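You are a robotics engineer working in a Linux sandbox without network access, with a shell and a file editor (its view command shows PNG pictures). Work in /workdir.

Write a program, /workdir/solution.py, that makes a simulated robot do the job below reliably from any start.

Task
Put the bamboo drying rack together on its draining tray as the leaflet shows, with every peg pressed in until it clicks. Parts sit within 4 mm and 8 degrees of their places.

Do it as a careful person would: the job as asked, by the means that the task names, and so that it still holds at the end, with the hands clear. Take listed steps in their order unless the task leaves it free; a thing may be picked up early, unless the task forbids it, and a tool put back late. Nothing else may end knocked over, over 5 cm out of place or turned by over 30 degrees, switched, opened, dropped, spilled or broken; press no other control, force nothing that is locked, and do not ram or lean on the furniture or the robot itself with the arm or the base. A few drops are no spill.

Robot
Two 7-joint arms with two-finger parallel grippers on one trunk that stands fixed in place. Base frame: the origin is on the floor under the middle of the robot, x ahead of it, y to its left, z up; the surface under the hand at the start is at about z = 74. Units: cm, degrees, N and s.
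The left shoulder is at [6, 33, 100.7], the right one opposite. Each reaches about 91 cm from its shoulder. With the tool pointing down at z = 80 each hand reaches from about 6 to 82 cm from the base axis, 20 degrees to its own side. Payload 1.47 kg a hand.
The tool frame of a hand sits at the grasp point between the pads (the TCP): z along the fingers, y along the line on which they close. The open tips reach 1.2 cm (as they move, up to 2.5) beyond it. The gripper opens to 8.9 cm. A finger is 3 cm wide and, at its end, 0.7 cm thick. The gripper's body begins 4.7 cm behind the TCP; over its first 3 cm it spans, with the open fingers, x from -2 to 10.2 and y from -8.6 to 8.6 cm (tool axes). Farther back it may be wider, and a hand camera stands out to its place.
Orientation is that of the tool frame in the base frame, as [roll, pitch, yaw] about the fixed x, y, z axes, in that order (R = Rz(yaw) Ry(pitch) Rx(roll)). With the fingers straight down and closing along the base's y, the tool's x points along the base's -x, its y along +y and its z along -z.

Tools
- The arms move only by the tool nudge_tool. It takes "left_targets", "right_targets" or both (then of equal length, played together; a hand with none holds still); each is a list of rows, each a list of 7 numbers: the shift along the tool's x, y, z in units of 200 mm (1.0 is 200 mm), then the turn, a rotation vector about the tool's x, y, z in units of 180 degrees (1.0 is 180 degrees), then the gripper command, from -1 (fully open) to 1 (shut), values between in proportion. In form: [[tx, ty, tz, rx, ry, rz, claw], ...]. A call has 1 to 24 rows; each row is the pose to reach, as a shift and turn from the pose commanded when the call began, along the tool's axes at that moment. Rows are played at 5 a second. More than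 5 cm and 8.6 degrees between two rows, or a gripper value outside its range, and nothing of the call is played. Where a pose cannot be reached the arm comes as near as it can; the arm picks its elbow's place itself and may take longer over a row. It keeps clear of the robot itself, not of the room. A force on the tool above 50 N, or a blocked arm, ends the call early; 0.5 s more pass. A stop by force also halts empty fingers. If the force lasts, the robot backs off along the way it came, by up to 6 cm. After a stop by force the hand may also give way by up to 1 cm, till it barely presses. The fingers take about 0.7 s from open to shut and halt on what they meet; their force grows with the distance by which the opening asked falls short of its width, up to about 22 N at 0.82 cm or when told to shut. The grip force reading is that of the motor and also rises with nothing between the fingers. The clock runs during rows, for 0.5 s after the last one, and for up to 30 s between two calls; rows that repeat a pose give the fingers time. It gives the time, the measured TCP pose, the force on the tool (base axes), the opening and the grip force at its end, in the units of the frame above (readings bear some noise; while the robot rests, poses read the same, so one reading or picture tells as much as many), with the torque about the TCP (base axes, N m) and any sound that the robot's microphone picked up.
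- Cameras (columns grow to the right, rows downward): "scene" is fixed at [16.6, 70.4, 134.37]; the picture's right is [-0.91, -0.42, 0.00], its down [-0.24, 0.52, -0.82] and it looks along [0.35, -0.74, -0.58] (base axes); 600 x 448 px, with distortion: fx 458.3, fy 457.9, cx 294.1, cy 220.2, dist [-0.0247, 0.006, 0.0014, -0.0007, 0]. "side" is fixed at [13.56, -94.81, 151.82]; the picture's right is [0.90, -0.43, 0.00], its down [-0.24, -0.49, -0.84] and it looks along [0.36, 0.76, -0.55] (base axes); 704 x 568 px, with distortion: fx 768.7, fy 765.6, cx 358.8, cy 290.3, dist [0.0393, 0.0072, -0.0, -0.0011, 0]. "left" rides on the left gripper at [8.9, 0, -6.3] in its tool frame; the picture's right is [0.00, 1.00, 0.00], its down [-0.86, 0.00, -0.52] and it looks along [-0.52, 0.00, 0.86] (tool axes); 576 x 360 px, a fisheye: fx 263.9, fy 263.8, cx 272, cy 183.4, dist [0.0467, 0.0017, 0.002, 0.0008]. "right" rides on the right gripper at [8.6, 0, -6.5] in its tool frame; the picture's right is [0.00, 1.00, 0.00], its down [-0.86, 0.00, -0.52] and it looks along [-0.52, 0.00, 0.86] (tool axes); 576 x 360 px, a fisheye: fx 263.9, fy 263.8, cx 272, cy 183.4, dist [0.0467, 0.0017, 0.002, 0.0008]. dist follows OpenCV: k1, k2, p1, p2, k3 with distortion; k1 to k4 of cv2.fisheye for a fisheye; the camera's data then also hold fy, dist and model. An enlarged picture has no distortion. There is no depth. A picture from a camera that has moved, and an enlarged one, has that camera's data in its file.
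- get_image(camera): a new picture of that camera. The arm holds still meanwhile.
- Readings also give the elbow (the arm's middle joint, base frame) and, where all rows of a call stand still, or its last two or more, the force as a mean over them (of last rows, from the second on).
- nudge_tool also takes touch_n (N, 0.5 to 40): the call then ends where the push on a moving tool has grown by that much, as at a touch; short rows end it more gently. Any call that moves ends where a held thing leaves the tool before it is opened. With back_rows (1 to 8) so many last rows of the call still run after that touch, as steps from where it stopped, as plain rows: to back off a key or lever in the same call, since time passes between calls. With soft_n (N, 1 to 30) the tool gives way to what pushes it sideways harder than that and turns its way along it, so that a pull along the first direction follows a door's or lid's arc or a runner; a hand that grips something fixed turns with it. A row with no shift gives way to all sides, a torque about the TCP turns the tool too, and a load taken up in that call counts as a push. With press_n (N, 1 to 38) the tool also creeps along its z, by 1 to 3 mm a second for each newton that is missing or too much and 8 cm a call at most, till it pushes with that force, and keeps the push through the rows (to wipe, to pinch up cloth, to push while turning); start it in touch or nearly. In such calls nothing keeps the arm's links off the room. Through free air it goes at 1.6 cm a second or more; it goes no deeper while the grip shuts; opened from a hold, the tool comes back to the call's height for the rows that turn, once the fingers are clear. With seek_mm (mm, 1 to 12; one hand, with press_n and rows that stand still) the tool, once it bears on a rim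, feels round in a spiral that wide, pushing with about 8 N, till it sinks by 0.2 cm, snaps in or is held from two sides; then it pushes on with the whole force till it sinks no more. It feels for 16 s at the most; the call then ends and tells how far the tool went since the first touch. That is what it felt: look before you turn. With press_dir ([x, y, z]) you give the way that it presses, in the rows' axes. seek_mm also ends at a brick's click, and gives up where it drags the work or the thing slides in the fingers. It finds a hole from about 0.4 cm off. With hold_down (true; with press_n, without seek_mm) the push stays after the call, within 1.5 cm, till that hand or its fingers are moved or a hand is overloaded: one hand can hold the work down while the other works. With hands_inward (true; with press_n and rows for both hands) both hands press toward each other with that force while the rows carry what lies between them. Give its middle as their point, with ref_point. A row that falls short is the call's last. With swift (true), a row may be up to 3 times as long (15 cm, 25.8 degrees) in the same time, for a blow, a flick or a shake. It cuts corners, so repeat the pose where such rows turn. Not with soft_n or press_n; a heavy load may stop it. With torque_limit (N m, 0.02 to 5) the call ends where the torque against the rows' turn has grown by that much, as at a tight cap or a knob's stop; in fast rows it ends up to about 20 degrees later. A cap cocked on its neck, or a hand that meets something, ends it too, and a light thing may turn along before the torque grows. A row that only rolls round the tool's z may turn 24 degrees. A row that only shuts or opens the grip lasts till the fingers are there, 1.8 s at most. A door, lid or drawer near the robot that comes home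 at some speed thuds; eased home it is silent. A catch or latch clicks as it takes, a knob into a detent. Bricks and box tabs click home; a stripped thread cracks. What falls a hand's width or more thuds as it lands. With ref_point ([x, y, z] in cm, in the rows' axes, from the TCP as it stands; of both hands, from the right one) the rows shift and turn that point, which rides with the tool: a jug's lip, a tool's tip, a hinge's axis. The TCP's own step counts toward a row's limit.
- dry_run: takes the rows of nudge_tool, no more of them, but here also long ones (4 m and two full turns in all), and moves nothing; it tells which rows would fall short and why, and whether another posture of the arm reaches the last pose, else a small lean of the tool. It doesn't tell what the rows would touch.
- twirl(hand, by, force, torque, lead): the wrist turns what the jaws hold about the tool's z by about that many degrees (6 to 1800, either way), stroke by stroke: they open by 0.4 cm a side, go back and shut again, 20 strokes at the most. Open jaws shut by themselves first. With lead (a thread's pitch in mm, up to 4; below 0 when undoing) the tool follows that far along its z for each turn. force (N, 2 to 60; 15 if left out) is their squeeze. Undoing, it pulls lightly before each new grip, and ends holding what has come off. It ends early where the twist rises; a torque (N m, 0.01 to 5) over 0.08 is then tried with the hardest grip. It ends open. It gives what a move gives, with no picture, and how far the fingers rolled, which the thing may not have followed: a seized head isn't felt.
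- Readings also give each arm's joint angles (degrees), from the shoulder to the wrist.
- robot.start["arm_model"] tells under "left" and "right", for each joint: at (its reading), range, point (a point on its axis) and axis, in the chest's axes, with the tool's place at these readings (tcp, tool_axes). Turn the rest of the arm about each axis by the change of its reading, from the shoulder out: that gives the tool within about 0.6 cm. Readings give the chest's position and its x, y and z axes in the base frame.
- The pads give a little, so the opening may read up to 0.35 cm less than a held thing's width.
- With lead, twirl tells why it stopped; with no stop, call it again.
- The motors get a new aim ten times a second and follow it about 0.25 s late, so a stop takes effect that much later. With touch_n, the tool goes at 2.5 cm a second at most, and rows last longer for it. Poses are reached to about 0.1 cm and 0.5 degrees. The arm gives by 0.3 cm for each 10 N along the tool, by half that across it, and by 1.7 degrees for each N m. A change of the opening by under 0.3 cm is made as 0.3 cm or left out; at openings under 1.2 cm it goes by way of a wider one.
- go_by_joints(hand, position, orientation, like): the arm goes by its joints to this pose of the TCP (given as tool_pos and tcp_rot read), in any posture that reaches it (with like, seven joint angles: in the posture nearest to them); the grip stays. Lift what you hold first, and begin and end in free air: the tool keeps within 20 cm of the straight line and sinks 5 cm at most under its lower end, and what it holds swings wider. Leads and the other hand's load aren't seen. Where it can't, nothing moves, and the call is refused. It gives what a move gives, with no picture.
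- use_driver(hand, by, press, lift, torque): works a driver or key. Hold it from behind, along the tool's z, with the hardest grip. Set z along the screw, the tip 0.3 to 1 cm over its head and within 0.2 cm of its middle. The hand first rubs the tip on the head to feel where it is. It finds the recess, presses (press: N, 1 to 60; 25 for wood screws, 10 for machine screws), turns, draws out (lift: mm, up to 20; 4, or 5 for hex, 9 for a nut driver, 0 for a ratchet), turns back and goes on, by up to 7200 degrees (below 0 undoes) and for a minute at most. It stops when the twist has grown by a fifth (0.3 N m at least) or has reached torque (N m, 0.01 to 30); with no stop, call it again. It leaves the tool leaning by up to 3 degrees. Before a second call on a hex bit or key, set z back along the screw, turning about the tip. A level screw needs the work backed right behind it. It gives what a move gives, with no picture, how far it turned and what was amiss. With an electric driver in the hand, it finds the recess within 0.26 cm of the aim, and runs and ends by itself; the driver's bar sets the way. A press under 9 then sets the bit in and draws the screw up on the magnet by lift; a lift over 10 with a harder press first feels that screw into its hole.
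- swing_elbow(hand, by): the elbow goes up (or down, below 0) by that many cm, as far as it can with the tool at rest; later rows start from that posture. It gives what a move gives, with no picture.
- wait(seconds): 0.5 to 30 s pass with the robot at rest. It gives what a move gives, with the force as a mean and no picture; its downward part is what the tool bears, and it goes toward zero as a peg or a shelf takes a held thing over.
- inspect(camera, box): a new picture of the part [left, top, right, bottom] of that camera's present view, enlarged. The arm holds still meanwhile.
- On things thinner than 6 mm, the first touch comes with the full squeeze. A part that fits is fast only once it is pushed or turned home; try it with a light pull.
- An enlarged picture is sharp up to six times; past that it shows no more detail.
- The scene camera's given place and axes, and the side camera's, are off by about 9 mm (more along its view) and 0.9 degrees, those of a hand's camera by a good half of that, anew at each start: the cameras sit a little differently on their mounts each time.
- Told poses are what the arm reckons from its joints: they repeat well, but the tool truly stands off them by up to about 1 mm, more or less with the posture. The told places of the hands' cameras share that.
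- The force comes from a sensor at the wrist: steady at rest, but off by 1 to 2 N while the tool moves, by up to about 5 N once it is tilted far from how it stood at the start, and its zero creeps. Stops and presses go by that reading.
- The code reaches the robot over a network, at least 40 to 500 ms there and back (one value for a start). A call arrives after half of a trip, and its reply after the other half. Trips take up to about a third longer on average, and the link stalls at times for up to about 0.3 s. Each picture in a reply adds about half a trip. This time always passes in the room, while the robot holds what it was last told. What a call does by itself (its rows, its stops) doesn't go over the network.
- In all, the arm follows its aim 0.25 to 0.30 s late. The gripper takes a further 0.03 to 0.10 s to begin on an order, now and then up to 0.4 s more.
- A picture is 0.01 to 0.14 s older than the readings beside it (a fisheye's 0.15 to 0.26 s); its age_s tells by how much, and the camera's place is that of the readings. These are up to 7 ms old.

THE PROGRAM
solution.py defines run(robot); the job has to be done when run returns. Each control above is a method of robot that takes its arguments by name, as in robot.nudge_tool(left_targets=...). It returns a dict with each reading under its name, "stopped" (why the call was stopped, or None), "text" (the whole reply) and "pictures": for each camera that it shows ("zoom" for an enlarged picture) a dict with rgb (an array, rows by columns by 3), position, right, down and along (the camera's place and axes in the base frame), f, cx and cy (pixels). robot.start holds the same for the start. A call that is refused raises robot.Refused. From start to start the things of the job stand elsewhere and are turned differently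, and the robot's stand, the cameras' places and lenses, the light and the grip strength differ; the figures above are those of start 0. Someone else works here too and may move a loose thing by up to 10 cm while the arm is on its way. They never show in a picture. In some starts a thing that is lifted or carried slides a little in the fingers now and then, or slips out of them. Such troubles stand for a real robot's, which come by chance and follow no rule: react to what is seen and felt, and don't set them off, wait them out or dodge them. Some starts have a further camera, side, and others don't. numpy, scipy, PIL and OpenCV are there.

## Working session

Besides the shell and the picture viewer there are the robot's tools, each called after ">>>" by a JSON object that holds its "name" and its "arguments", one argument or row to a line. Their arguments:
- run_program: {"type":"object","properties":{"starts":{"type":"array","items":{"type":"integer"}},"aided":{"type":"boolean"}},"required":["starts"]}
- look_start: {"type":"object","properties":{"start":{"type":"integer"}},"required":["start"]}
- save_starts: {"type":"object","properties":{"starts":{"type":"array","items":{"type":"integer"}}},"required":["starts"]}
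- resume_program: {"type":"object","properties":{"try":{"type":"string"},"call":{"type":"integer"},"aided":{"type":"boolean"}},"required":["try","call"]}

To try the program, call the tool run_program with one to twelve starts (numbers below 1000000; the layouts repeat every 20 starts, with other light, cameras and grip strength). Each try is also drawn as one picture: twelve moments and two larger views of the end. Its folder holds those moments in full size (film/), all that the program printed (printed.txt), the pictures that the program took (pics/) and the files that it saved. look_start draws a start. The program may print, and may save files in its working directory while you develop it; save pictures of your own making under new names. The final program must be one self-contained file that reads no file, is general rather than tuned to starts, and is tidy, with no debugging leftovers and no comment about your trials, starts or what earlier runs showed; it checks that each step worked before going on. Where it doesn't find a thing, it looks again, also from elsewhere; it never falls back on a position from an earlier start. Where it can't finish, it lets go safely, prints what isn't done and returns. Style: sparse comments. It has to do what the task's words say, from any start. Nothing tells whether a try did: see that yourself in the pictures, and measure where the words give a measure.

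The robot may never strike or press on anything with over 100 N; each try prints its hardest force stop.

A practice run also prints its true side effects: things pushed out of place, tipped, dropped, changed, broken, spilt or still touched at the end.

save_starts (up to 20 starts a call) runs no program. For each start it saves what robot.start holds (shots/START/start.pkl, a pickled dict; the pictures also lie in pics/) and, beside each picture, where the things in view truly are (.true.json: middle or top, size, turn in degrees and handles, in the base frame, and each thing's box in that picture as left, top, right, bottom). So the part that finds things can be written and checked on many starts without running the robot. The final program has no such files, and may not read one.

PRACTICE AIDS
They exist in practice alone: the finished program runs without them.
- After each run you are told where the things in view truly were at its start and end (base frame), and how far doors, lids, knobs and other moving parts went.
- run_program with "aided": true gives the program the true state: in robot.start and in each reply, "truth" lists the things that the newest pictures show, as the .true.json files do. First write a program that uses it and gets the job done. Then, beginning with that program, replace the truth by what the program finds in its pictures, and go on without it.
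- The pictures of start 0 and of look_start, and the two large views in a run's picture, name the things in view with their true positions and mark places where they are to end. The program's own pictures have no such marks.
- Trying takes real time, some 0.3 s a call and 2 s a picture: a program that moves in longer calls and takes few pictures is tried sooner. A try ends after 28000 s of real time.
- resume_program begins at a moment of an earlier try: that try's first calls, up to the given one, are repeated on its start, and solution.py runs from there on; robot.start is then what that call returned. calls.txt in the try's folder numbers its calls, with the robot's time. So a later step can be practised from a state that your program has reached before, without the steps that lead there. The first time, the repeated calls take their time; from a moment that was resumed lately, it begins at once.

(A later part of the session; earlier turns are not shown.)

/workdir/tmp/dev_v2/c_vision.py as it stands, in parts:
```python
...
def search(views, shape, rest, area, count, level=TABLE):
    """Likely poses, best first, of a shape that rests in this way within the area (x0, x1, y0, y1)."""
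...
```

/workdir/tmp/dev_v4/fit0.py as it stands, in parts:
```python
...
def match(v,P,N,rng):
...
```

```bash
cd /workdir && ls runs | tail -14; for r in runs/019*; do grep -h "held rail" $r/log.txt | sed 's/at \[[^]]*\]//' | cut -c1-110 | awk -v r=$r '{print substr(r,length(r)-2), $0}'; done | head -130
```

```text
018_start102
018_start104
018_start109
018_start115
019_start200
019_start201
019_start202
019_start203
019_start204
019_start205
019_start206
019_start207
019_start208
019_start209
200    held rail  d[0.05, 0.15, 0.0, -0.02, -0.04, 0.18] s0.77 
200    held rail  d[4.32, 0.14, 0.0, -0.0, 0.04, -0.2] s0.75 loose 
200    held rail  d[-0.06, 0.15, 0.11, -0.01, -0.72, -0.2] s0.79 loose 
200    held rail  d[-0.01, 0.02, -0.0, 0.0, 0.01, -0.01] s0.80 
200    held rail  d[-4.39, 0.02, 0.0, 0.0, -0.03, -0.01] s0.82 loose 
200    held rail  d[0.02, 0.02, 0.11, -0.0, -1.1, 0.01] s0.80 loose 
200    held rail  d[-0.09, 0.11, -0.0, -0.01, 0.15, -0.06] s0.79 
200    held rail  d[-4.3, 0.1, 0.0, 0.0, -0.03, -0.02] s0.65 loose 
200    held rail  d[0.21, 0.08, 0.22, -0.0, -1.13, -0.1] s0.68 loose 
200    held rail  d[0.03, -0.01, 0.0, -0.02, -0.17, 0.0] s0.78 
200    held rail  d[2.33, -0.02, -0.0, -0.02, 0.04, 0.11] s0.39 loose 
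200    held rail  d[-0.02, -0.01, 0.0, 0.02, -0.49, -0.04] s0.80 loose 
201    held rail  d[-0.0, 0.11, 0.0, 0.01, 0.09, -0.2] s0.68 
201    held rail  d[4.65, 0.11, 0.0, -0.0, 0.03, 0.14] s0.53 loose 
201    held rail  d[0.11, 0.11, 0.06, -0.01, -0.36, 0.21] s0.71 loose 
201    held rail  d[-0.08, 0.03, -0.0, 0.01, 0.02, -0.02] s0.69 
201    held rail  d[4.59, 0.03, 0.0, 0.0, 0.01, 0.01] s0.59 loose 
201    held rail  d[0.19, 0.03, 0.02, -0.0, -0.17, 0.03] s0.75 loose 
201    held rail  d[0.01, 0.13, 0.0, 0.03, 0.0, -0.14] s0.68 
201    held rail  d[0.1, 0.13, -0.0, -0.03, -0.01, 0.17] s0.75 loose 
201    held rail  d[0.1, 0.13, 0.03, -0.03, -0.32, 0.19] s0.73 loose 
201    held rail  d[-0.07, 0.02, -0.0, 0.0, -0.01, 0.01] s0.73 
201    held rail  d[3.0, 0.02, -0.0, -0.0, -0.04, 0.02] s0.28 loose 
201    held rail  d[0.16, 0.02, 0.02, -0.01, -0.32, 0.01] s0.80 loose 
202    held rail  d[0.02, -0.1, 0.0, -0.0, 0.32, -0.01] s0.83 
202    held rail  d[0.02, 0.1, -0.0, -0.0, -0.32, 0.01] s0.83 loose 
202    held rail  d[0.02, 0.1, -0.01, -0.01, -0.42, 0.02] s0.83 loose 
202    held rail  d[-0.08, -0.01, -0.0, 0.02, -0.13, -0.04] s0.71 
202    held rail  d[0.06, 0.01, -0.0, 0.02, -0.16, 0.07] s0.75 loose 
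202    held rail  d[0.03, 0.01, -0.06, 0.02, -0.12, 0.09] s0.75 loose 
202    held rail  d[0.02, -0.08, 0.0, -0.02, 0.28, 0.09] s0.82 
202    held rail  d[0.03, 0.08, -0.0, -0.02, -0.28, -0.09] s0.82 loose 
202    held rail  d[0.01, 0.07, -0.03, -0.02, -0.3, -0.08] s0.82 loose 
202    held rail  d[0.0, 0.11, 0.0, -0.01, 0.09, 0.3] s0.72 
202    held rail  d[0.11, -0.11, -0.0, -0.01, 0.05, -0.31] s0.77 loose 
202    held rail  d[-0.02, -0.11, 0.07, -0.03, 0.99, -0.34] s0.82 loose 
203    held rail  d[0.1, 0.08, 0.0, 0.01, -0.03, 0.09] s0.80 
203    held rail  d[-8.72, 0.09, 0.0, -0.03, -0.0, -0.05] s0.92 loose 
203    held rail  d[0.02, 0.08, 0.45, -0.01, -4.94, 0.01] s0.90 loose 
203    held rail  d[0.05, 0.19, -0.0, -0.03, 0.01, 0.31] s0.78 
203    held rail  d[2.16, 0.11, 0.0, -0.01, -0.01, -0.16] s0.36 loose 
203    held rail  d[-0.45, 0.04, 0.95, 0.0, 12.13, -0.03] s0.39 loose 
203    held rail  d[0.03, 0.01, 0.0, -0.03, -0.07, 0.13] s0.79 
203    held rail  d[-8.65, 0.03, -0.0, 0.01, 0.05, -0.12] s0.87 loose 
203    held rail  d[0.15, 0.02, 0.33, 0.01, -3.41, -0.06] s0.79 loose 
203    held rail  d[0.05, 0.12, -0.0, 0.02, 0.08, 0.1] s0.70 
203    held rail  d[-8.84, 0.13, 0.0, -0.02, -0.04, -0.03] s0.69 loose 
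203    held rail  d[0.09, 0.11, -0.08, -0.01, 0.88, -0.11] s0.75 loose 
203    held rail  d[-0.07, -0.01, -0.0, 0.01, -0.32, 0.01] s0.85 
203    held rail  d[3.2, -0.01, -0.0, -0.0, -0.24, 0.0] s0.25 loose 
203    held rail  d[0.18, -0.01, -0.02, 0.01, -0.65, 0.0] s0.79 loose 
204    held rail  d[0.03, -0.03, 0.0, -0.02, -0.1, 0.03] s0.83 
204    held rail  d[0.03, 0.03, -0.0, 0.01, 0.06, -0.04] s0.87 loose 
204    held rail  d[0.01, 0.03, -0.14, 0.01, 0.76, -0.01] s0.86 loose 
204    held rail  d[0.04, 0.01, 0.0, 0.05, -0.02, -0.05] s0.94 
204    held rail  d[-0.02, 0.0, -0.0, 0.01, 0.01, -0.01] s0.79 
204    held rail  d[-0.02, -0.0, 0.0, 0.01, 0.01, 0.01] s0.79 loose 
204    held rail  d[-0.03, -0.0, 0.03, 0.01, 0.33, 0.03] s0.81 loose 
204    held rail  d[0.01, 0.04, 0.0, 0.01, 0.03, 0.01] s0.77 
204    held rail  d[0.01, -0.04, -0.0, 0.01, -0.04, -0.01] s0.77 loose 
204    held rail  d[-0.02, -0.04, -0.15, 0.02, -0.45, -0.02] s0.79 loose 
205    held rail  d[0.0, 0.1, 0.0, 0.02, 0.02, 0.2] s0.84 
205    held rail  d[0.09, -0.1, 0.0, 0.02, 0.15, -0.2] s0.82 loose 
205    held rail  d[0.1, -0.1, -0.09, 0.02, -0.53, -0.21] s0.82 loose 
205    held rail  d[0.03, -0.02, 0.0, 0.03, 0.11, -0.11] s0.80 
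205    held rail  d[0.04, 0.02, -0.0, 0.04, -0.22, 0.11] s0.83 loose 
205    held rail  d[0.03, 0.01, -0.06, 0.02, -0.45, 0.13] s0.81 loose 
205    held rail  d[-0.02, -0.01, -0.0, 0.02, -0.18, 0.03] s0.88 
205    held rail  d[0.21, 0.01, -0.0, 0.02, -0.05, -0.03] s0.76 loose 
205    held rail  d[-0.02, 0.01, -0.11, 0.01, -0.41, -0.01] s0.81 loose 
205    held rail  d[-0.01, -0.03, 0.0, 0.02, -0.04, -0.1] s0.75 
205    held rail  d[-0.01, 0.03, -0.0, 0.02, 0.05, 0.1] s0.75 loose 
205    held rail  d[-0.08, 0.04, 0.33, -0.01, 3.14, 0.03] s0.80 loose 
206    held rail  d[-0.04, -0.06, 0.0, -0.0, 0.25, 0.03] s0.85 
206    held rail  d[-0.16, 0.06, 0.0, -0.01, 0.29, -0.08] s0.80 loose 
206    held rail  d[-0.07, 0.07, 0.09, -0.0, 0.62, -0.12] s0.93 loose 
206    held rail  d[-0.1, 0.1, 0.0, 0.05, 0.09, 0.01] s0.81 
206    held rail  d[-0.23, -0.1, 0.0, 0.06, 0.23, -0.01] s0.86 loose 
206    held rail  d[-0.13, -0.1, 0.05, 0.06, 0.72, -0.03] s0.87 loose 
206    held rail  d[0.04, 0.07, 0.0, -0.0, -0.05, -0.14] s0.77 
206    held rail  d[2.39, 0.01, -0.0, -0.01, 0.07, -0.04] s0.41 loose 
206    held rail  d[0.02, 0.04, 0.31, -0.0, -3.04, -0.12] s0.76 loose 
206    held rail  d[-0.06, -0.07, -0.0, -0.01, -0.18, -0.03] s0.74 
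206    held rail  d[2.37, -0.07, -0.0, -0.01, 0.05, 0.13] s0.41 loose 
206    held rail  d[0.01, -0.07, 0.26, 0.01, -2.69, 0.01] s0.71 loose 
207    held rail  d[0.01, -0.01, 0.0, 0.02, 0.0, -0.06] s0.82 
207    held rail  d[0.01, 0.01, -0.0, 0.02, -0.01, 0.06] s0.82 loose 
207    held rail  d[-0.02, 0.02, 0.12, 0.03, 1.02, 0.02] s0.82 loose 
207    held rail  d[-0.02, -0.03, -0.0, 0.01, 0.01, -0.04] s0.71 
207    held rail  d[2.05, 0.04, -0.0, -0.01, 0.02, -0.0] s0.37 loose 
207    held rail  d[-0.07, 0.03, 0.35, -0.0, 2.85, 0.01] s0.85 loose 
207    held rail  d[-0.03, 0.05, -0.0, 0.01, 0.04, -0.02] s0.24 
207    held rail  d[-4.37, 0.0, 0.0, 0.0, 0.0, 0.01] s0.20 loose 
207    held rail  d[-0.15, 0.08, 0.38, -0.0, 3.51, -0.04] s0.50 loose 
207    held rail  d[-0.01, 0.2, -0.0, 0.04, 0.01, 0.33] s0.67 
207    held rail  d[-4.48, 0.04, -0.0, -0.0, 0.0, 0.05] s0.21 loose 
207    held rail  d[-0.37, 0.15, 0.21, 0.0, 2.53, 0.03] s0.50 loose 
207    held rail  d[0.04, -0.01, -0.0, -0.0, 0.05, 0.06] s0.74 
207    held rail  d[4.44, -0.01, 0.0, 0.01, 0.02, -0.06] s0.61 loose 
207    held rail  d[0.19, -0.01, 0.59, -0.0, -8.3, 0.03] s0.66 loose 
208    held rail  d[-0.05, -0.09, -0.0, -0.09, 0.09, 0.12] s0.88 
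208    held rail  d[-4.45, 0.1, 0.0, -0.02, -0.04, -0.08] s0.82 loose 
208    held rail  d[-0.05, 0.09, 0.01, -0.01, -0.2, -0.16] s0.87 loose 
208    held rail  d[0.01, -0.04, 0.0, 0.02, -0.0, -0.02] s0.87 
208    held rail  d[-4.39, 0.04, 0.0, 0.0, -0.03, 0.05] s0.81 loose 
208    held rail  d[0.0, 0.04, -0.01, 0.0, 0.43, 0.01] s0.88 loose 
208    held rail  d[-0.01, -0.09, -0.0, -0.02, 0.01, -0.2] s0.80 
208    held rail  d[4.4, -0.08, 0.0, 0.02, 0.12, 0.2] s0.59 loose 
208    held rail  d[0.05, -0.11, 0.23, 0.02, -1.81, 0.06] s0.74 loose 
208    held rail  d[-0.02, 0.13, -0.0, 0.0, 0.01, -0.12] s0.75 
208    held rail  d[-8.64, 0.11, 0.0, -0.0, -0.22, 0.11] s0.83 loose 
208    held rail  d[0.15, 0.13, 0.02, -0.01, -0.19, 0.11] s0.83 loose 
209    held rail  d[-0.0, -0.07, -0.0, -0.06, 0.03, 0.17] s0.79 
209    held rail  d[-4.2, -0.06, 0.0, -0.0, -0.08, -0.18] s0.85 loose 
209    held rail  d[0.13, -0.08, 0.07, 0.01, -4.78, 0.07] s0.77 loose 
209    held rail  d[-0.0, -0.02, -0.0, -0.02, -0.01, 0.06] s0.82 
209    held rail  d[-4.4, -0.01, -0.0, -0.01, -0.01, -0.06] s0.84 loose 
209    held rail  d[0.06, -0.01, -0.03, 0.0, -4.07, -0.02] s0.89 loose 
209    held rail  d[0.0, 0.0, -0.0, 0.01, 0.07, 0.03] s0.74 
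209    held rail  d[4.85, -0.0, 0.0, -0.01, 0.12, -0.04] s0.50 loose 
209    held rail  d[1.5, 0.01, 1.2, 0.0, -6.55, -0.01] s0.38 loose 
209    held rail  d[0.01, 0.0, 0.0, -0.0, -0.04, 0.08] s0.70 
209    held rail  d[4.48, 0.0, 0.0, 0.0, 0.0, -0.07] s0.53 loose 
209    held rail  d[0.04, 0.01, 0.22, 0.01, -2.32, -0.01] s0.81 loose 
```

```bash
cd /workdir && cat tmp/t30.py tmp/h2.py tmp/h1.py; cat tmp/sum.py
```

```text
exec(open('/workdir/dev/dbg.py').read())
def scene_of(run,i):
    v,ts=look(run,i); S=Scene(); S.tray=ts[0]
    S.obstacles={t.shape:t for t in ts if t.shape in (LEAFLET,BLOCK)}; S.parts=[t for t in ts if t.shape in KIT]
    for t in S.parts:
        if t.placed:
            sl=min((s for s in S.slots if s.shape is t.shape),key=lambda s:np.linalg.norm((S.tray.pose@s.pose)[:3,3]-t.place)); sl.thing=t
    return v,S
class A: pass
def held(v,S):
    a=A(); a.pose=v.tool
    a.load=min((t for t in S.parts if not t.placed),key=lambda t:distance_to(apply(v.tool,[(0,0,1.5)]),t.pose,t.shape.boxes)); return a
exec(open('/workdir/tmp/t30.py').read())
import re
rng=np.random.default_rng(1)
for run in sys.argv[1:]:
    idx=[]; cur=None
    for l in open(f'runs/{run}/log.txt'):
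        m=re.search(r' look (\d+)',l)
        if m: cur=int(m.group(1))
        m=re.match(r'\s+held (rail|slat|shelf)',l)
        if m and 'loose' not in l: idx.append(cur)
    out=[]; seen=collections.Counter()
    for i in idx:
        v,S=scene_of(run,i); a=held(v,S); t=a.load; ax=a.pose[:3,:3]
        if gap(t.pose,S.tray.pose)[0]>14 or t.place[2]<77.5: continue
        seen[t.shape]+=1
        if seen[t.shape]>2: continue
        R=(12,8,5,3,2,1.5); SG=(0.08,0.12,0.01,0.2,0.3,0.5)
        _,true=S.trial([v],t,t.pose,SG,ax,R); pads=apply(a.pose,UP)
        for dx,dz,dp in ((0,0,0),(0,.5,0),(.5,0,0),(0,.2,5),(0,.6,-8)):
            t.pose=motion(np.array([dx,0,dz,0,dp,0.]),pads,true[:3,:3])@true
            s0,p0=S.trial([v],t,t.pose,SG,ax,R); bx=t.pose[:3,:3]
            spans,sigma=BAR_SLIDES[1]
            s1,p1=S.trial([v],t,S.slid([v],t,spans,bx,pads),sigma,bx)
            e=lambda p:np.abs(apply(inv(true)@p,np.array([(-.4,0,0),(.4,0,0)])*t.shape.size)-np.array([(-.4,0,0),(.4,0,0)])*t.shape.size).max()
            print(run[-3:],t.shape.name,dx,dz,dp,round(s0,2),round(s1,2),round(e(p0),2),round(e(p1),2),flush=True)
    _looks.clear()
exec(open('/workdir/tmp/t30.py').read())
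import re
for run in sys.argv[1:]:
    idx=[]; cur=None
    for l in open(f'runs/{run}/log.txt'):
        m=re.search(r' look (\d+)',l)
        if m: cur=int(m.group(1))
        m=re.match(r'\s+held (rail|slat|shelf)',l)
        if m and 'loose' not in l: idx.append(cur)
    out=[]
    for i in idx:
        v,S=scene_of(run,i); a=held(v,S); t=a.load; ax=a.pose[:3,:3]
        s0,p0=S.trial([v],t,t.pose,(0.08,0.08,0.01,0.2,0.3,0.2),ax)
        s1,p1=S.trial([v],t,t.pose,(0.08,0.12,0.01,0.2,0.3,0.5),ax,reaches=(12,8,5,3,2,1.5))
        d=np.r_[(p1[:3,3]-t.place)@ax,rotvec_of(p1@inv(t.pose))@ax]
        out.append(f'{t.shape.name[:2]}{s0:.2f}>{s1:.2f}'.replace('0.','.')+(f'({d[0]:.2f},{d[1]:.2f},{d[5]:.1f})'.replace('0.','.') if abs(s1-s0)>.05 else ''))
    print(run[-3:],' '.join(out),flush=True); _looks.clear()
import sys,re
for run in sys.argv[1:]:
    print('#####',run); n=0; out=''; look=None
    for l in open(f'/workdir/runs/{run}/log.txt'):
        m=re.match(r'\s+#(\d+)',l)
        if m: n=int(m.group(1))
        m=re.search(r' look (\d+)',l)
        if m: look=m.group(1)
        w=l.split()
        if not w: continue
        if w[0]=='==': out+=f"\n#{n} "+''.join(x[0] if x in('far','near') else x[:3] for x in w[1:] if x!='of')
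        elif w[0]=='plan': out+=' '+w[1][0].upper()+(''.join(x for x in w if x.startswith('face') and x!='face0'))
        elif w[0]=='held':
            s=re.search(r' s([\d.]+)',l).group(1); t=re.search(r'TRUE-est\[(.*?)\] tilt(\S+)',l)
            d=re.search(r' d\[(.*?)\]',l).group(1).split(', ')
            if 'loose' in l: out+=f'~{s[1:] if s[0]=="0" else s}'+(f'({d[0]},{d[2]},{d[4]})' if float(s)>last+.12 else '')
            else:
                last=float(s); out+=f' h{s[1:] if s[0]=="0" else s}'
                if t:
                    v=[float(x) for x in t.group(1).split(', ')]
                    if max(map(abs,v))>.24 or t.group(2) not in '01': out+=f'<L{look} {v[0]:.1f},{v[1]:.1f},{v[2]:.1f} t{t.group(2)}>'
        elif w[0]=='short': out+=' '+w[1].replace('0.','.')
        elif w[0]=='pressed': out+=(' click' if w[1]=='True' else ' no')+'('+w[2]+')'
        elif w[0]=='ended': out+=' E'+l.split('ended')[1].strip().replace(', ',',').replace('] [','|').replace('0.','.')
        elif w[0]=='SPOIL': out+=f' [S{w[1]}@{w[2]}]'
        elif w[0]=='verify':
            m=re.search(r'([\d.]+) \[(.*)\]',l); v=[float(x) for x in m.group(2).split(', ')]
            out+=f' v{m.group(1)}/z{max(v[2],v[5]):.2f}/xy{max(abs(x) for x in v[:2]+v[3:5]):.2f}'
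        elif w[0]=='TROUBLE': out+=f' !!#{n}'+l.split(':',1)[1].strip()[3:]
        elif w[0] in('SEEK','HANDOVER','SET','PRESS','REFUSED','Traceback'): out+=' '+w[0]+(':'+w[1] if w[0]=='SEEK' else '')
        elif w[0]=='lose': out+=f' lose:{w[1]}@L{look}'
        elif w[0]=='found' and n>22: out+=f' found:{w[1]}'+re.search(r'\[.*',l).group(0).replace(', ',' ')
    lines=[]
    for l in out.split('\n'):
        if not lines or l!=lines[-1]: lines.append(l)
    print('\n'.join(lines[1:]))
```

```bash
cd /workdir && cat > tmp/slides.py <<'E'
import sys,re,glob
for f in sorted(glob.glob('runs/*/log.txt')):
    last=None; look=None
    for l in open(f):
        m=re.search(r' look (\d+)',l)
        if m: look=m.group(1)
        m=re.match(r'\s+held (\w+) at \[.*?\] d\[(.*?)\] s([\d.]+)( loose)?(.*)',l)
        if not m: continue
        s=float(m.group(3)); d=[float(x) for x in m.group(2).split(', ')]
        if not m.group(4): last=s; t=m.group(5); 
        elif m.group(1)!='rail' and s>last+0.1: print(f[5:-8],look,m.group(1),last,s,d,t[:50])
        if not m.group(4) and m.group(1)=='peg' and (s<0.5 or max(map(abs,d[:3]))>0.15): print(f[5:-8],look,'PEG',s,d,t[:50])
E
python tmp/slides.py | tail -70
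```

```text
019_start202 53 PEG 0.0 [-0.0, 0.0, 0.0, -0.0, -0.0, -0.0]  
019_start202 55 PEG 0.38 [0.01, 0.0, 0.0, 0.01, -0.01, 0.0]  
019_start202 56 PEG 0.01 [-0.0, 0.0, -0.0, 0.0, 0.0, 0.0]  
019_start202 59 PEG 0.26 [-0.0, 0.01, -0.0, -0.0, -0.0, -0.0]  
019_start202 61 PEG 0.49 [0.0, -0.02, 0.0, -0.0, -0.0, -0.0]  
019_start202 62 PEG 0.37 [0.0, -0.01, -0.0, 0.0, -0.0, 0.0]  
019_start202 65 PEG 0.13 [0.0, -0.0, 0.0, 0.0, 0.0, 0.0]  
019_start203 23 slat 0.87 1.0 [0.0, -0.02, 0.12, 0.0, 0.01, -0.02]  
019_start203 27 slat 0.8 0.98 [0.01, -0.06, 0.13, 0.0, 0.03, -0.11]  
019_start203 28 slat 0.75 0.87 [-0.07, 0.02, -0.13, -0.01, -0.06, 0.03]  
019_start203 39 shelf 0.81 0.99 [-0.04, -0.06, 0.1, 0.05, 0.11, -0.38]  
019_start203 47 PEG 0.12 [-0.0, 0.02, -0.0, -0.01, -0.0, -0.0]  
019_start203 49 PEG 0.47 [-0.0, 0.01, 0.0, -0.0, -0.0, -0.0]  
019_start203 50 PEG 0.4 [0.01, 0.02, 0.0, -0.0, 0.0, -0.0]  
019_start203 53 PEG 0.04 [-0.0, -0.0, 0.0, 0.0, -0.0, -0.0]  
019_start203 56 PEG 0.37 [-0.0, 0.01, -0.0, -0.0, -0.0, -0.0]  
019_start203 59 PEG 0.12 [-0.0, -0.02, -0.0, 0.0, -0.0, 0.0]  
019_start203 62 PEG 0.48 [0.0, -0.0, 0.0, -0.0, -0.01, 0.0]  
019_start203 65 PEG 0.16 [-0.0, -0.02, -0.0, 0.0, -0.0, -0.0]  
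019_start203 68 cup 0.64 0.77 [0.01, -0.04, 0.08, 0.04, 0.01, -0.0]  
019_start204 47 PEG 0.48 [0.07, 0.06, 0.0, 0.02, -0.1, 0.01]  
019_start204 50 PEG 0.44 [0.04, 0.06, 0.0, 0.02, -0.06, 0.01]  
019_start204 56 PEG 0.28 [0.06, 0.02, 0.0, 0.0, -0.08, 0.0]  
019_start204 59 PEG 0.3 [0.01, 0.02, 0.0, 0.0, -0.02, 0.0]  
019_start205 43 PEG 0.33 [-0.02, 0.04, -0.0, 0.01, 0.02, 0.0]  
019_start205 44 PEG 0.08 [-0.01, -0.0, -0.0, -0.0, 0.02, -0.0]  
019_start205 47 PEG 0.17 [0.01, 0.01, 0.0, -0.0, 0.0, -0.0]  
019_start205 50 PEG 0.26 [-0.05, 0.01, -0.0, -0.0, 0.07, -0.0]  
019_start205 52 PEG 0.4 [-0.0, 0.04, -0.0, -0.01, -0.0, -0.0]  
019_start205 53 PEG 0.32 [0.0, 0.04, -0.0, -0.01, 0.0, -0.0]  
019_start205 55 PEG 0.48 [-0.0, 0.05, 0.0, -0.01, -0.01, -0.0]  
019_start205 56 PEG 0.19 [0.0, 0.01, 0.0, -0.0, -0.0, -0.0]  
019_start205 59 PEG 0.19 [-0.0, 0.02, 0.0, -0.0, -0.0, 0.0]  
019_start205 61 PEG 0.28 [-0.0, 0.03, -0.0, -0.0, 0.01, -0.0]  
019_start205 65 PEG 0.07 [0.0, 0.0, 0.0, 0.0, -0.0, -0.0]  
019_start206 22 slat 0.7 0.92 [-0.04, -0.15, -0.2, 0.02, 0.19, 0.07]  
019_start206 38 PEG 0.16 [-0.01, 0.03, -0.0, 0.02, 0.02, 0.01]  
019_start206 41 PEG 0.33 [-0.0, 0.01, 0.0, 0.0, -0.0, 0.0]  
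019_start206 44 PEG 0.16 [0.0, -0.01, 0.0, 0.0, -0.0, 0.0]  
019_start206 47 PEG 0.24 [-0.0, -0.01, -0.0, 0.0, -0.0, -0.0]  
019_start206 49 PEG 0.49 [-0.01, 0.05, -0.0, -0.01, 0.0, -0.0]  
019_start206 53 PEG 0.03 [-0.0, -0.0, -0.0, -0.0, 0.0, -0.0]  
019_start206 59 PEG 0.1 [0.0, 0.0, 0.0, 0.0, -0.0, 0.0]  
019_start207 24 slat 0.8 0.92 [0.03, 0.1, 0.12, -0.01, -0.2, 0.03]  
019_start207 56 PEG 0.04 [0.0, 0.0, -0.0, -0.0, 0.0, -0.0]  
019_start207 57 PEG 0.12 [-0.01, 0.02, -0.0, -0.0, 0.01, -0.0]  
019_start207 60 PEG 0.28 [0.0, 0.05, -0.0, -0.01, 0.0, 0.0]  
019_start207 63 PEG 0.17 [0.0, 0.01, 0.0, -0.0, 0.0, -0.0]  
019_start207 66 PEG 0.0 [-0.0, -0.0, -0.0, 0.0, -0.0, -0.0]  
019_start207 69 PEG 0.31 [-0.0, 0.03, -0.0, -0.01, -0.0, 0.0]  
019_start207 72 PEG 0.0 [0.0, 0.0, 0.0, -0.0, -0.0, -0.0]  
019_start207 75 PEG 0.32 [-0.01, 0.03, -0.0, -0.01, -0.01, 0.0]  
019_start207 77 PEG 0.48 [-0.0, 0.02, -0.0, -0.0, -0.0, 0.0]  
019_start207 78 PEG 0.12 [0.0, -0.0, 0.0, -0.0, -0.0, 0.0]  
019_start207 81 cup 0.47 0.62 [0.12, -0.12, 0.34, 0.12, 0.14, 0.0]  
019_start208 54 PEG 0.42 [0.02, 0.06, 0.0, 0.03, -0.03, 0.01]  
019_start208 60 PEG 0.35 [0.06, 0.05, 0.0, 0.02, -0.08, 0.01]  
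019_start208 63 PEG 0.24 [0.01, 0.0, 0.0, 0.0, -0.01, 0.0]  
019_start208 66 PEG 0.39 [0.04, 0.03, 0.0, -0.01, -0.03, -0.0]  
019_start208 69 PEG 0.47 [0.08, 0.02, 0.0, -0.0, -0.12, 0.0]  
019_start208 72 PEG 0.08 [0.0, 0.0, 0.0, 0.0, -0.0, 0.0]  
019_start208 75 cup 0.85 0.98 [0.01, -0.01, -0.05, -0.0, 0.01, -0.0]  
019_start209 38 PEG 0.4 [0.05, -0.03, 0.0, 0.02, -0.07, 0.01]  
019_start209 41 PEG 0.12 [0.0, 0.0, 0.0, 0.0, -0.0, 0.0]  
019_start209 43 PEG 0.37 [0.02, 0.02, 0.0, 0.02, -0.04, 0.0]  
019_start209 44 PEG 0.1 [-0.01, -0.01, -0.0, 0.0, -0.0, 0.0]  
019_start209 47 PEG 0.16 [0.01, -0.0, 0.0, -0.0, -0.01, -0.0]  
019_start209 53 PEG 0.19 [0.0, -0.01, 0.0, 0.0, -0.0, -0.0]  
019_start209 59 PEG 0.35 [0.01, -0.02, 0.0, 0.0, -0.0, -0.0]  
019_start209 61 cup 0.52 0.63 [-0.03, -0.05, 0.11, 0.05, -0.03, 0.0]  
```

```bash
cd /workdir && python tmp/slides.py | grep -v PEG | awk '{print}' | python -c "
import sys,re
for l in sys.stdin:
    d=[float(x) for x in re.search(r'\[(.*?)\]',l).group(1).split(', ')]
    if max(map(abs,d[:3]))>0.25 or abs(d[4])>1.5: print(l.strip())"; echo; grep -h "^   short" runs/019*/log.txt | wc -l; grep -h "ended" runs/01[89]*/log.txt | head -100 | cut -c1-80 | awk '{printf "%s %s | ", $2,$3} END {print ""}'
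```

```text
013_start100 83 peg 0.47 0.83 [-0.01, -0.03, 0.9, 0.0, -0.0, -0.0]  TRUE-est[0.04, 0.08, -0.27] tilt40
014_start100 59 peg 0.0 0.28 [-0.01, -0.01, -1.48, 0.0, -0.01, 0.0]  TRUE-est[0.02, -0.35, 0.08] tilt9
014_start100 89 peg 0.0 0.24 [-0.01, 0.0, 0.79, 0.0, 0.0, 0.0]  TRUE-est[-0.32, -0.45, 0.42] tilt26
014_start100 96 peg 0.12 0.24 [-0.0, 0.02, -1.29, -0.01, -0.0, 0.0]  TRUE-est[-0.14, 0.04, 0.23] tilt1
014_start108 48 peg 0.08 0.28 [0.02, 0.02, 0.76, 0.01, -0.03, 0.0]  TRUE-est[-0.41, -0.06, 0.17] tilt12
014_start108 60 peg 0.21 0.44 [-0.02, 0.05, -0.29, 0.01, 0.04, 0.01]  TRUE-est[-0.06, 0.05, 0.0] tilt4
014_start111 52 peg 0.0 0.42 [0.0, -0.05, 0.35, -0.02, 0.0, -0.01]  TRUE-est[-0.27, -0.1, 0.15] tilt9
014_start112 66 peg 0.37 0.49 [0.01, -0.01, 0.74, 0.01, -0.02, 0.0]  TRUE-est[-0.02, 0.07, 0.37] tilt0
014_start112 71 peg 0.28 0.42 [0.01, 0.02, 0.85, -0.01, -0.01, -0.0]  TRUE-est[-0.14, -0.03, -0.02] tilt1
015_start104 18 slat 0.21 0.45 [-1.24, 0.12, 0.44, 0.01, -0.88, 0.01]  TRUE-est[-6.44, 0.09, 0.01] tilt0
018_start109 25 cup 0.47 0.72 [0.02, 0.09, -0.26, -0.04, -0.01, 0.0]  TRUE-est[0.05, -0.22, -0.27] tilt30
019_start207 81 cup 0.47 0.62 [0.12, -0.12, 0.34, 0.12, 0.14, 0.0]

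356
[0.04, -0.07] | [0.05, 0.01] | [0.07, 0.15] | [0.02, -0.03] | [0.01, 0.05] | [-0.01, 0.02] | [-0.1, -0.11] | [0.04, -0.06] | [0.03, -0.04] | [-0.02, -0.05] | [-0.03, 0.04] | [0.02, -0.02] | [-0.01, -0.12] | [-0.08, -0.05] | [0.06, -0.06] | [-0.03, 0.09] | [0.15, 0.01] | [-0.0, -0.09] | [0.01, -0.03] | [0.01, 0.04] | [-0.02, -0.06] | [-0.05, -0.0] | [0.02, 0.18] | [0.04, 0.02] | [0.16, 0.06] | [0.01, 0.04] | [-0.15, 0.32] | [0.03, -0.08] | [0.04, -0.03] | [-0.1, -0.07] | [-0.03, 0.15] | [-0.08, -0.06] | [0.07, -0.1] | [-0.11, -0.07] | [-0.02, -0.09] | [-0.09, -0.06] | [-0.07, -0.08] | [-0.07, -0.08] | [-0.03, 0.01] | [0.22, -0.09] | [0.04, 0.06] | [0.03, -0.04] | [0.04, -0.05] | [0.0, -0.04] | [-0.09, -0.02] | [-0.05, 0.01] | [-0.01, -0.04] | [0.22, 0.19] | [-0.03, -0.03] | [0.12, -0.01] | [-0.04, 0.0] | [0.06, -0.02] | [0.3, 0.11] | [0.1, -0.11] | [0.4, -0.02] | [0.03, 0.01] | [0.13, -0.08] | [-0.01, -0.06] | [-0.03, -0.03] | [0.22, -0.09] | [-0.07, -0.06] | [-0.01, 0.02] | [-0.09, 0.02] | [0.0, -0.02] | [-0.03, -0.08] | [0.11, 0.08] | [0.39, -0.02] | [-0.12, 0.08] | [-0.03, 0.01] | [0.09, 0.05] | [0.08, 0.03] | [0.5, 0.11] | [-0.04, 0.04] | [0.17, 0.18] | [0.11, 0.04] | [0.56, 0.28] | [0.06, 0.04] | [0.16, -0.06] | [-0.01, 0.04] | [0.06, -0.05] | [-0.02, -0.06] | [-0.0, -0.04] | [-0.02, -0.04] | [-0.09, -0.01] | [-0.05, -0.02] | [-0.13, -0.05] | [-0.01, -0.01] | [-0.1, 0.01] | [0.13, -0.06] | [0.21, -0.01] | [-0.19, -0.15] | [0.03, -0.01] | [-0.0, -0.29] | [-0.02, 0.08] | [0.16, 0.01] | [-0.03, -0.09] | [-0.06, 0.02] | [0.03, -0.03] | [0.05, -0.04] | [-0.0, -0.08] | 
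```

```bash
cd /workdir && python - <<'E'
import glob,re
for f in sorted(glob.glob('runs/*/log.txt')):
    n=0; cur=None; ev=[]; t=0
    for l in open(f):
        if l.startswith(' plan '): n+=1; cur=l.split()[2]
        m=re.search(r' t(\d+) ',l)
        if m: t=m.group(1)
        if 'TROUBLE' in l: ev.append(f"{n}:{cur}@{t}s:{l.split(':',1)[1].strip()[4:26]}")
    print(f[5:-8],n,t,' | '.join(ev)[:260])
E
```

```text
008_start0 14 431 14:peg@425s:part is not where it w
010_start100 3 172 
010_start101 14 504 5:slat@203s:part slipped out | 7:slat@316s:arm did not get there | 8:slat@319s:rt is not where it was | 9:rail@335s:fingers met something | 10:rail@342s:fingers met something
010_start102 1 148 1:rail@140s:art for it can be reac | 1:rail@142s:art for it can be reac | 1:rail@143s:art for it can be reac
010_start104 7 386 6:slat@283s:rt is not where it was | 7:slat@313s:rt is not where it was
010_start109 15 587 1:rail@94s:part slipped out | 4:slat@167s:fingers met something | 5:slat@171s:rt is not where it was | 8:slat@262s:part slipped out | 9:slat@299s:art for it can be reac | 9:slat@301s:art for it can be reac | 9:slat@303s:art for it can be reac | 10:shelf@318s:p
010_start115 1 153 1:rail@146s:art for it can be reac | 1:rail@147s:art for it can be reac | 1:rail@149s:art for it can be reac
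011_start100 0 12 
011_start109 0 12 
012_start109 15 616 1:rail@87s:part is not where it w | 2:rail@93s:part is not where it w | 3:rail@114s:part is not where it w | 4:rail@138s:part is not where it w | 5:rail@144s:part is not where it w | 6:rail@166s:part is not where it w | 7:rail@190s:part is not where it w | 8:r
013_start100 18 1098 11:peg@484s:part does not sit righ | 12:peg@552s:part does not sit righ | 13:peg@663s:part does not sit righ | 17:peg@961s:part does not sit righ | 17:peg@1034s:art for it can be reac | 17:peg@1034s:art for it can be reac | 17:peg@1034s:art for it can be reac 
013_start109 16 679 
014_start100 40 1819 1:rail@96s:part slipped out | 6:slat@266s:part slipped out | 12:peg@693s:part does not sit righ | 13:peg@703s:part is not where it w | 15:peg@795s:part slipped out | 16:peg@933s:part does not sit righ | 18:peg@1168s:part does not sit righ | 20:peg@1338s:art fo
014_start108 31 1296 6:slat@246s:fingers met something | 7:slat@250s:part is not where it w | 11:peg@490s:part does not sit righ | 17:peg@989s:part does not sit righ | 18:peg@1002s:fingers did not close  | 19:peg@1022s:fingers did not close  | 20:peg@1042s:fingers did not close  |
014_start111 30 1095 11:peg@547s:part does not sit righ | 14:peg@816s:part does not go in | 16:peg@908s:fingers did not close  | 17:peg@920s:fingers did not close  | 18:peg@931s:arm did not get there | 19:peg@942s:part is not where it w | 20:peg@955s:arm did not get there | 21:peg
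014_start112 30 1346 8:peg@422s:part does not go in | 10:peg@558s:part does not sit righ | 16:peg@1004s:fingers did not close  | 17:peg@1020s:fingers did not close  | 18:peg@1036s:fingers did not close  | 19:peg@1053s:fingers did not close  | 20:peg@1069s:fingers did not close  | 
015_start100 18 785 11:peg@437s:part slipped out
015_start102 16 593 
015_start104 17 671 3:slat@168s:part does not sit righ
015_start115 19 895 8:peg@326s:tray is not where it w | 11:peg@468s:tray is not where it w | 12:peg@546s:tray is not where it w
015_start118 16 651 
016_start102 1 125 
016_start104 1 130 
016_start115 1 133 
017_start102 2 152 1:cup@96s:part slipped out
017_start104 1 764 1:cup@97s:part slipped out | 1:cup@408s:art for it can be reac | 1:cup@746s:art for it can be reac
017_start108 2 166 1:cup@106s:part slipped out
017_start115 1 791 1:cup@99s:part slipped out | 1:cup@400s:art for it can be reac | 1:cup@756s:art for it can be reac
018_start102 1 378 1:cup@103s:part slipped out | 1:cup@293s:art for it can be reac | 1:cup@345s:art for it can be reac
018_start104 5 270 1:cup@103s:part slipped out
018_start109 5 291 1:cup@110s:part slipped out
018_start115 1 492 1:cup@106s:part slipped out | 1:cup@406s:art for it can be reac | 1:cup@460s:art for it can be reac
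019_start200 16 806 
019_start201 16 652 
019_start202 17 841 3:slat@178s:part slipped out
019_start203 17 675 1:rail@97s:part is not in the fin
019_start204 16 615 
019_start205 17 699 5:slat@190s:part slipped out
019_start206 16 604 
019_start207 19 944 2:rail@132s:part is not in the fin | 8:shelf@309s:part slipped out | 9:shelf@344s:part slipped out
019_start208 18 718 4:slat@180s:fingers did not close  | 7:slat@278s:part slipped out
019_start209 16 633 
```

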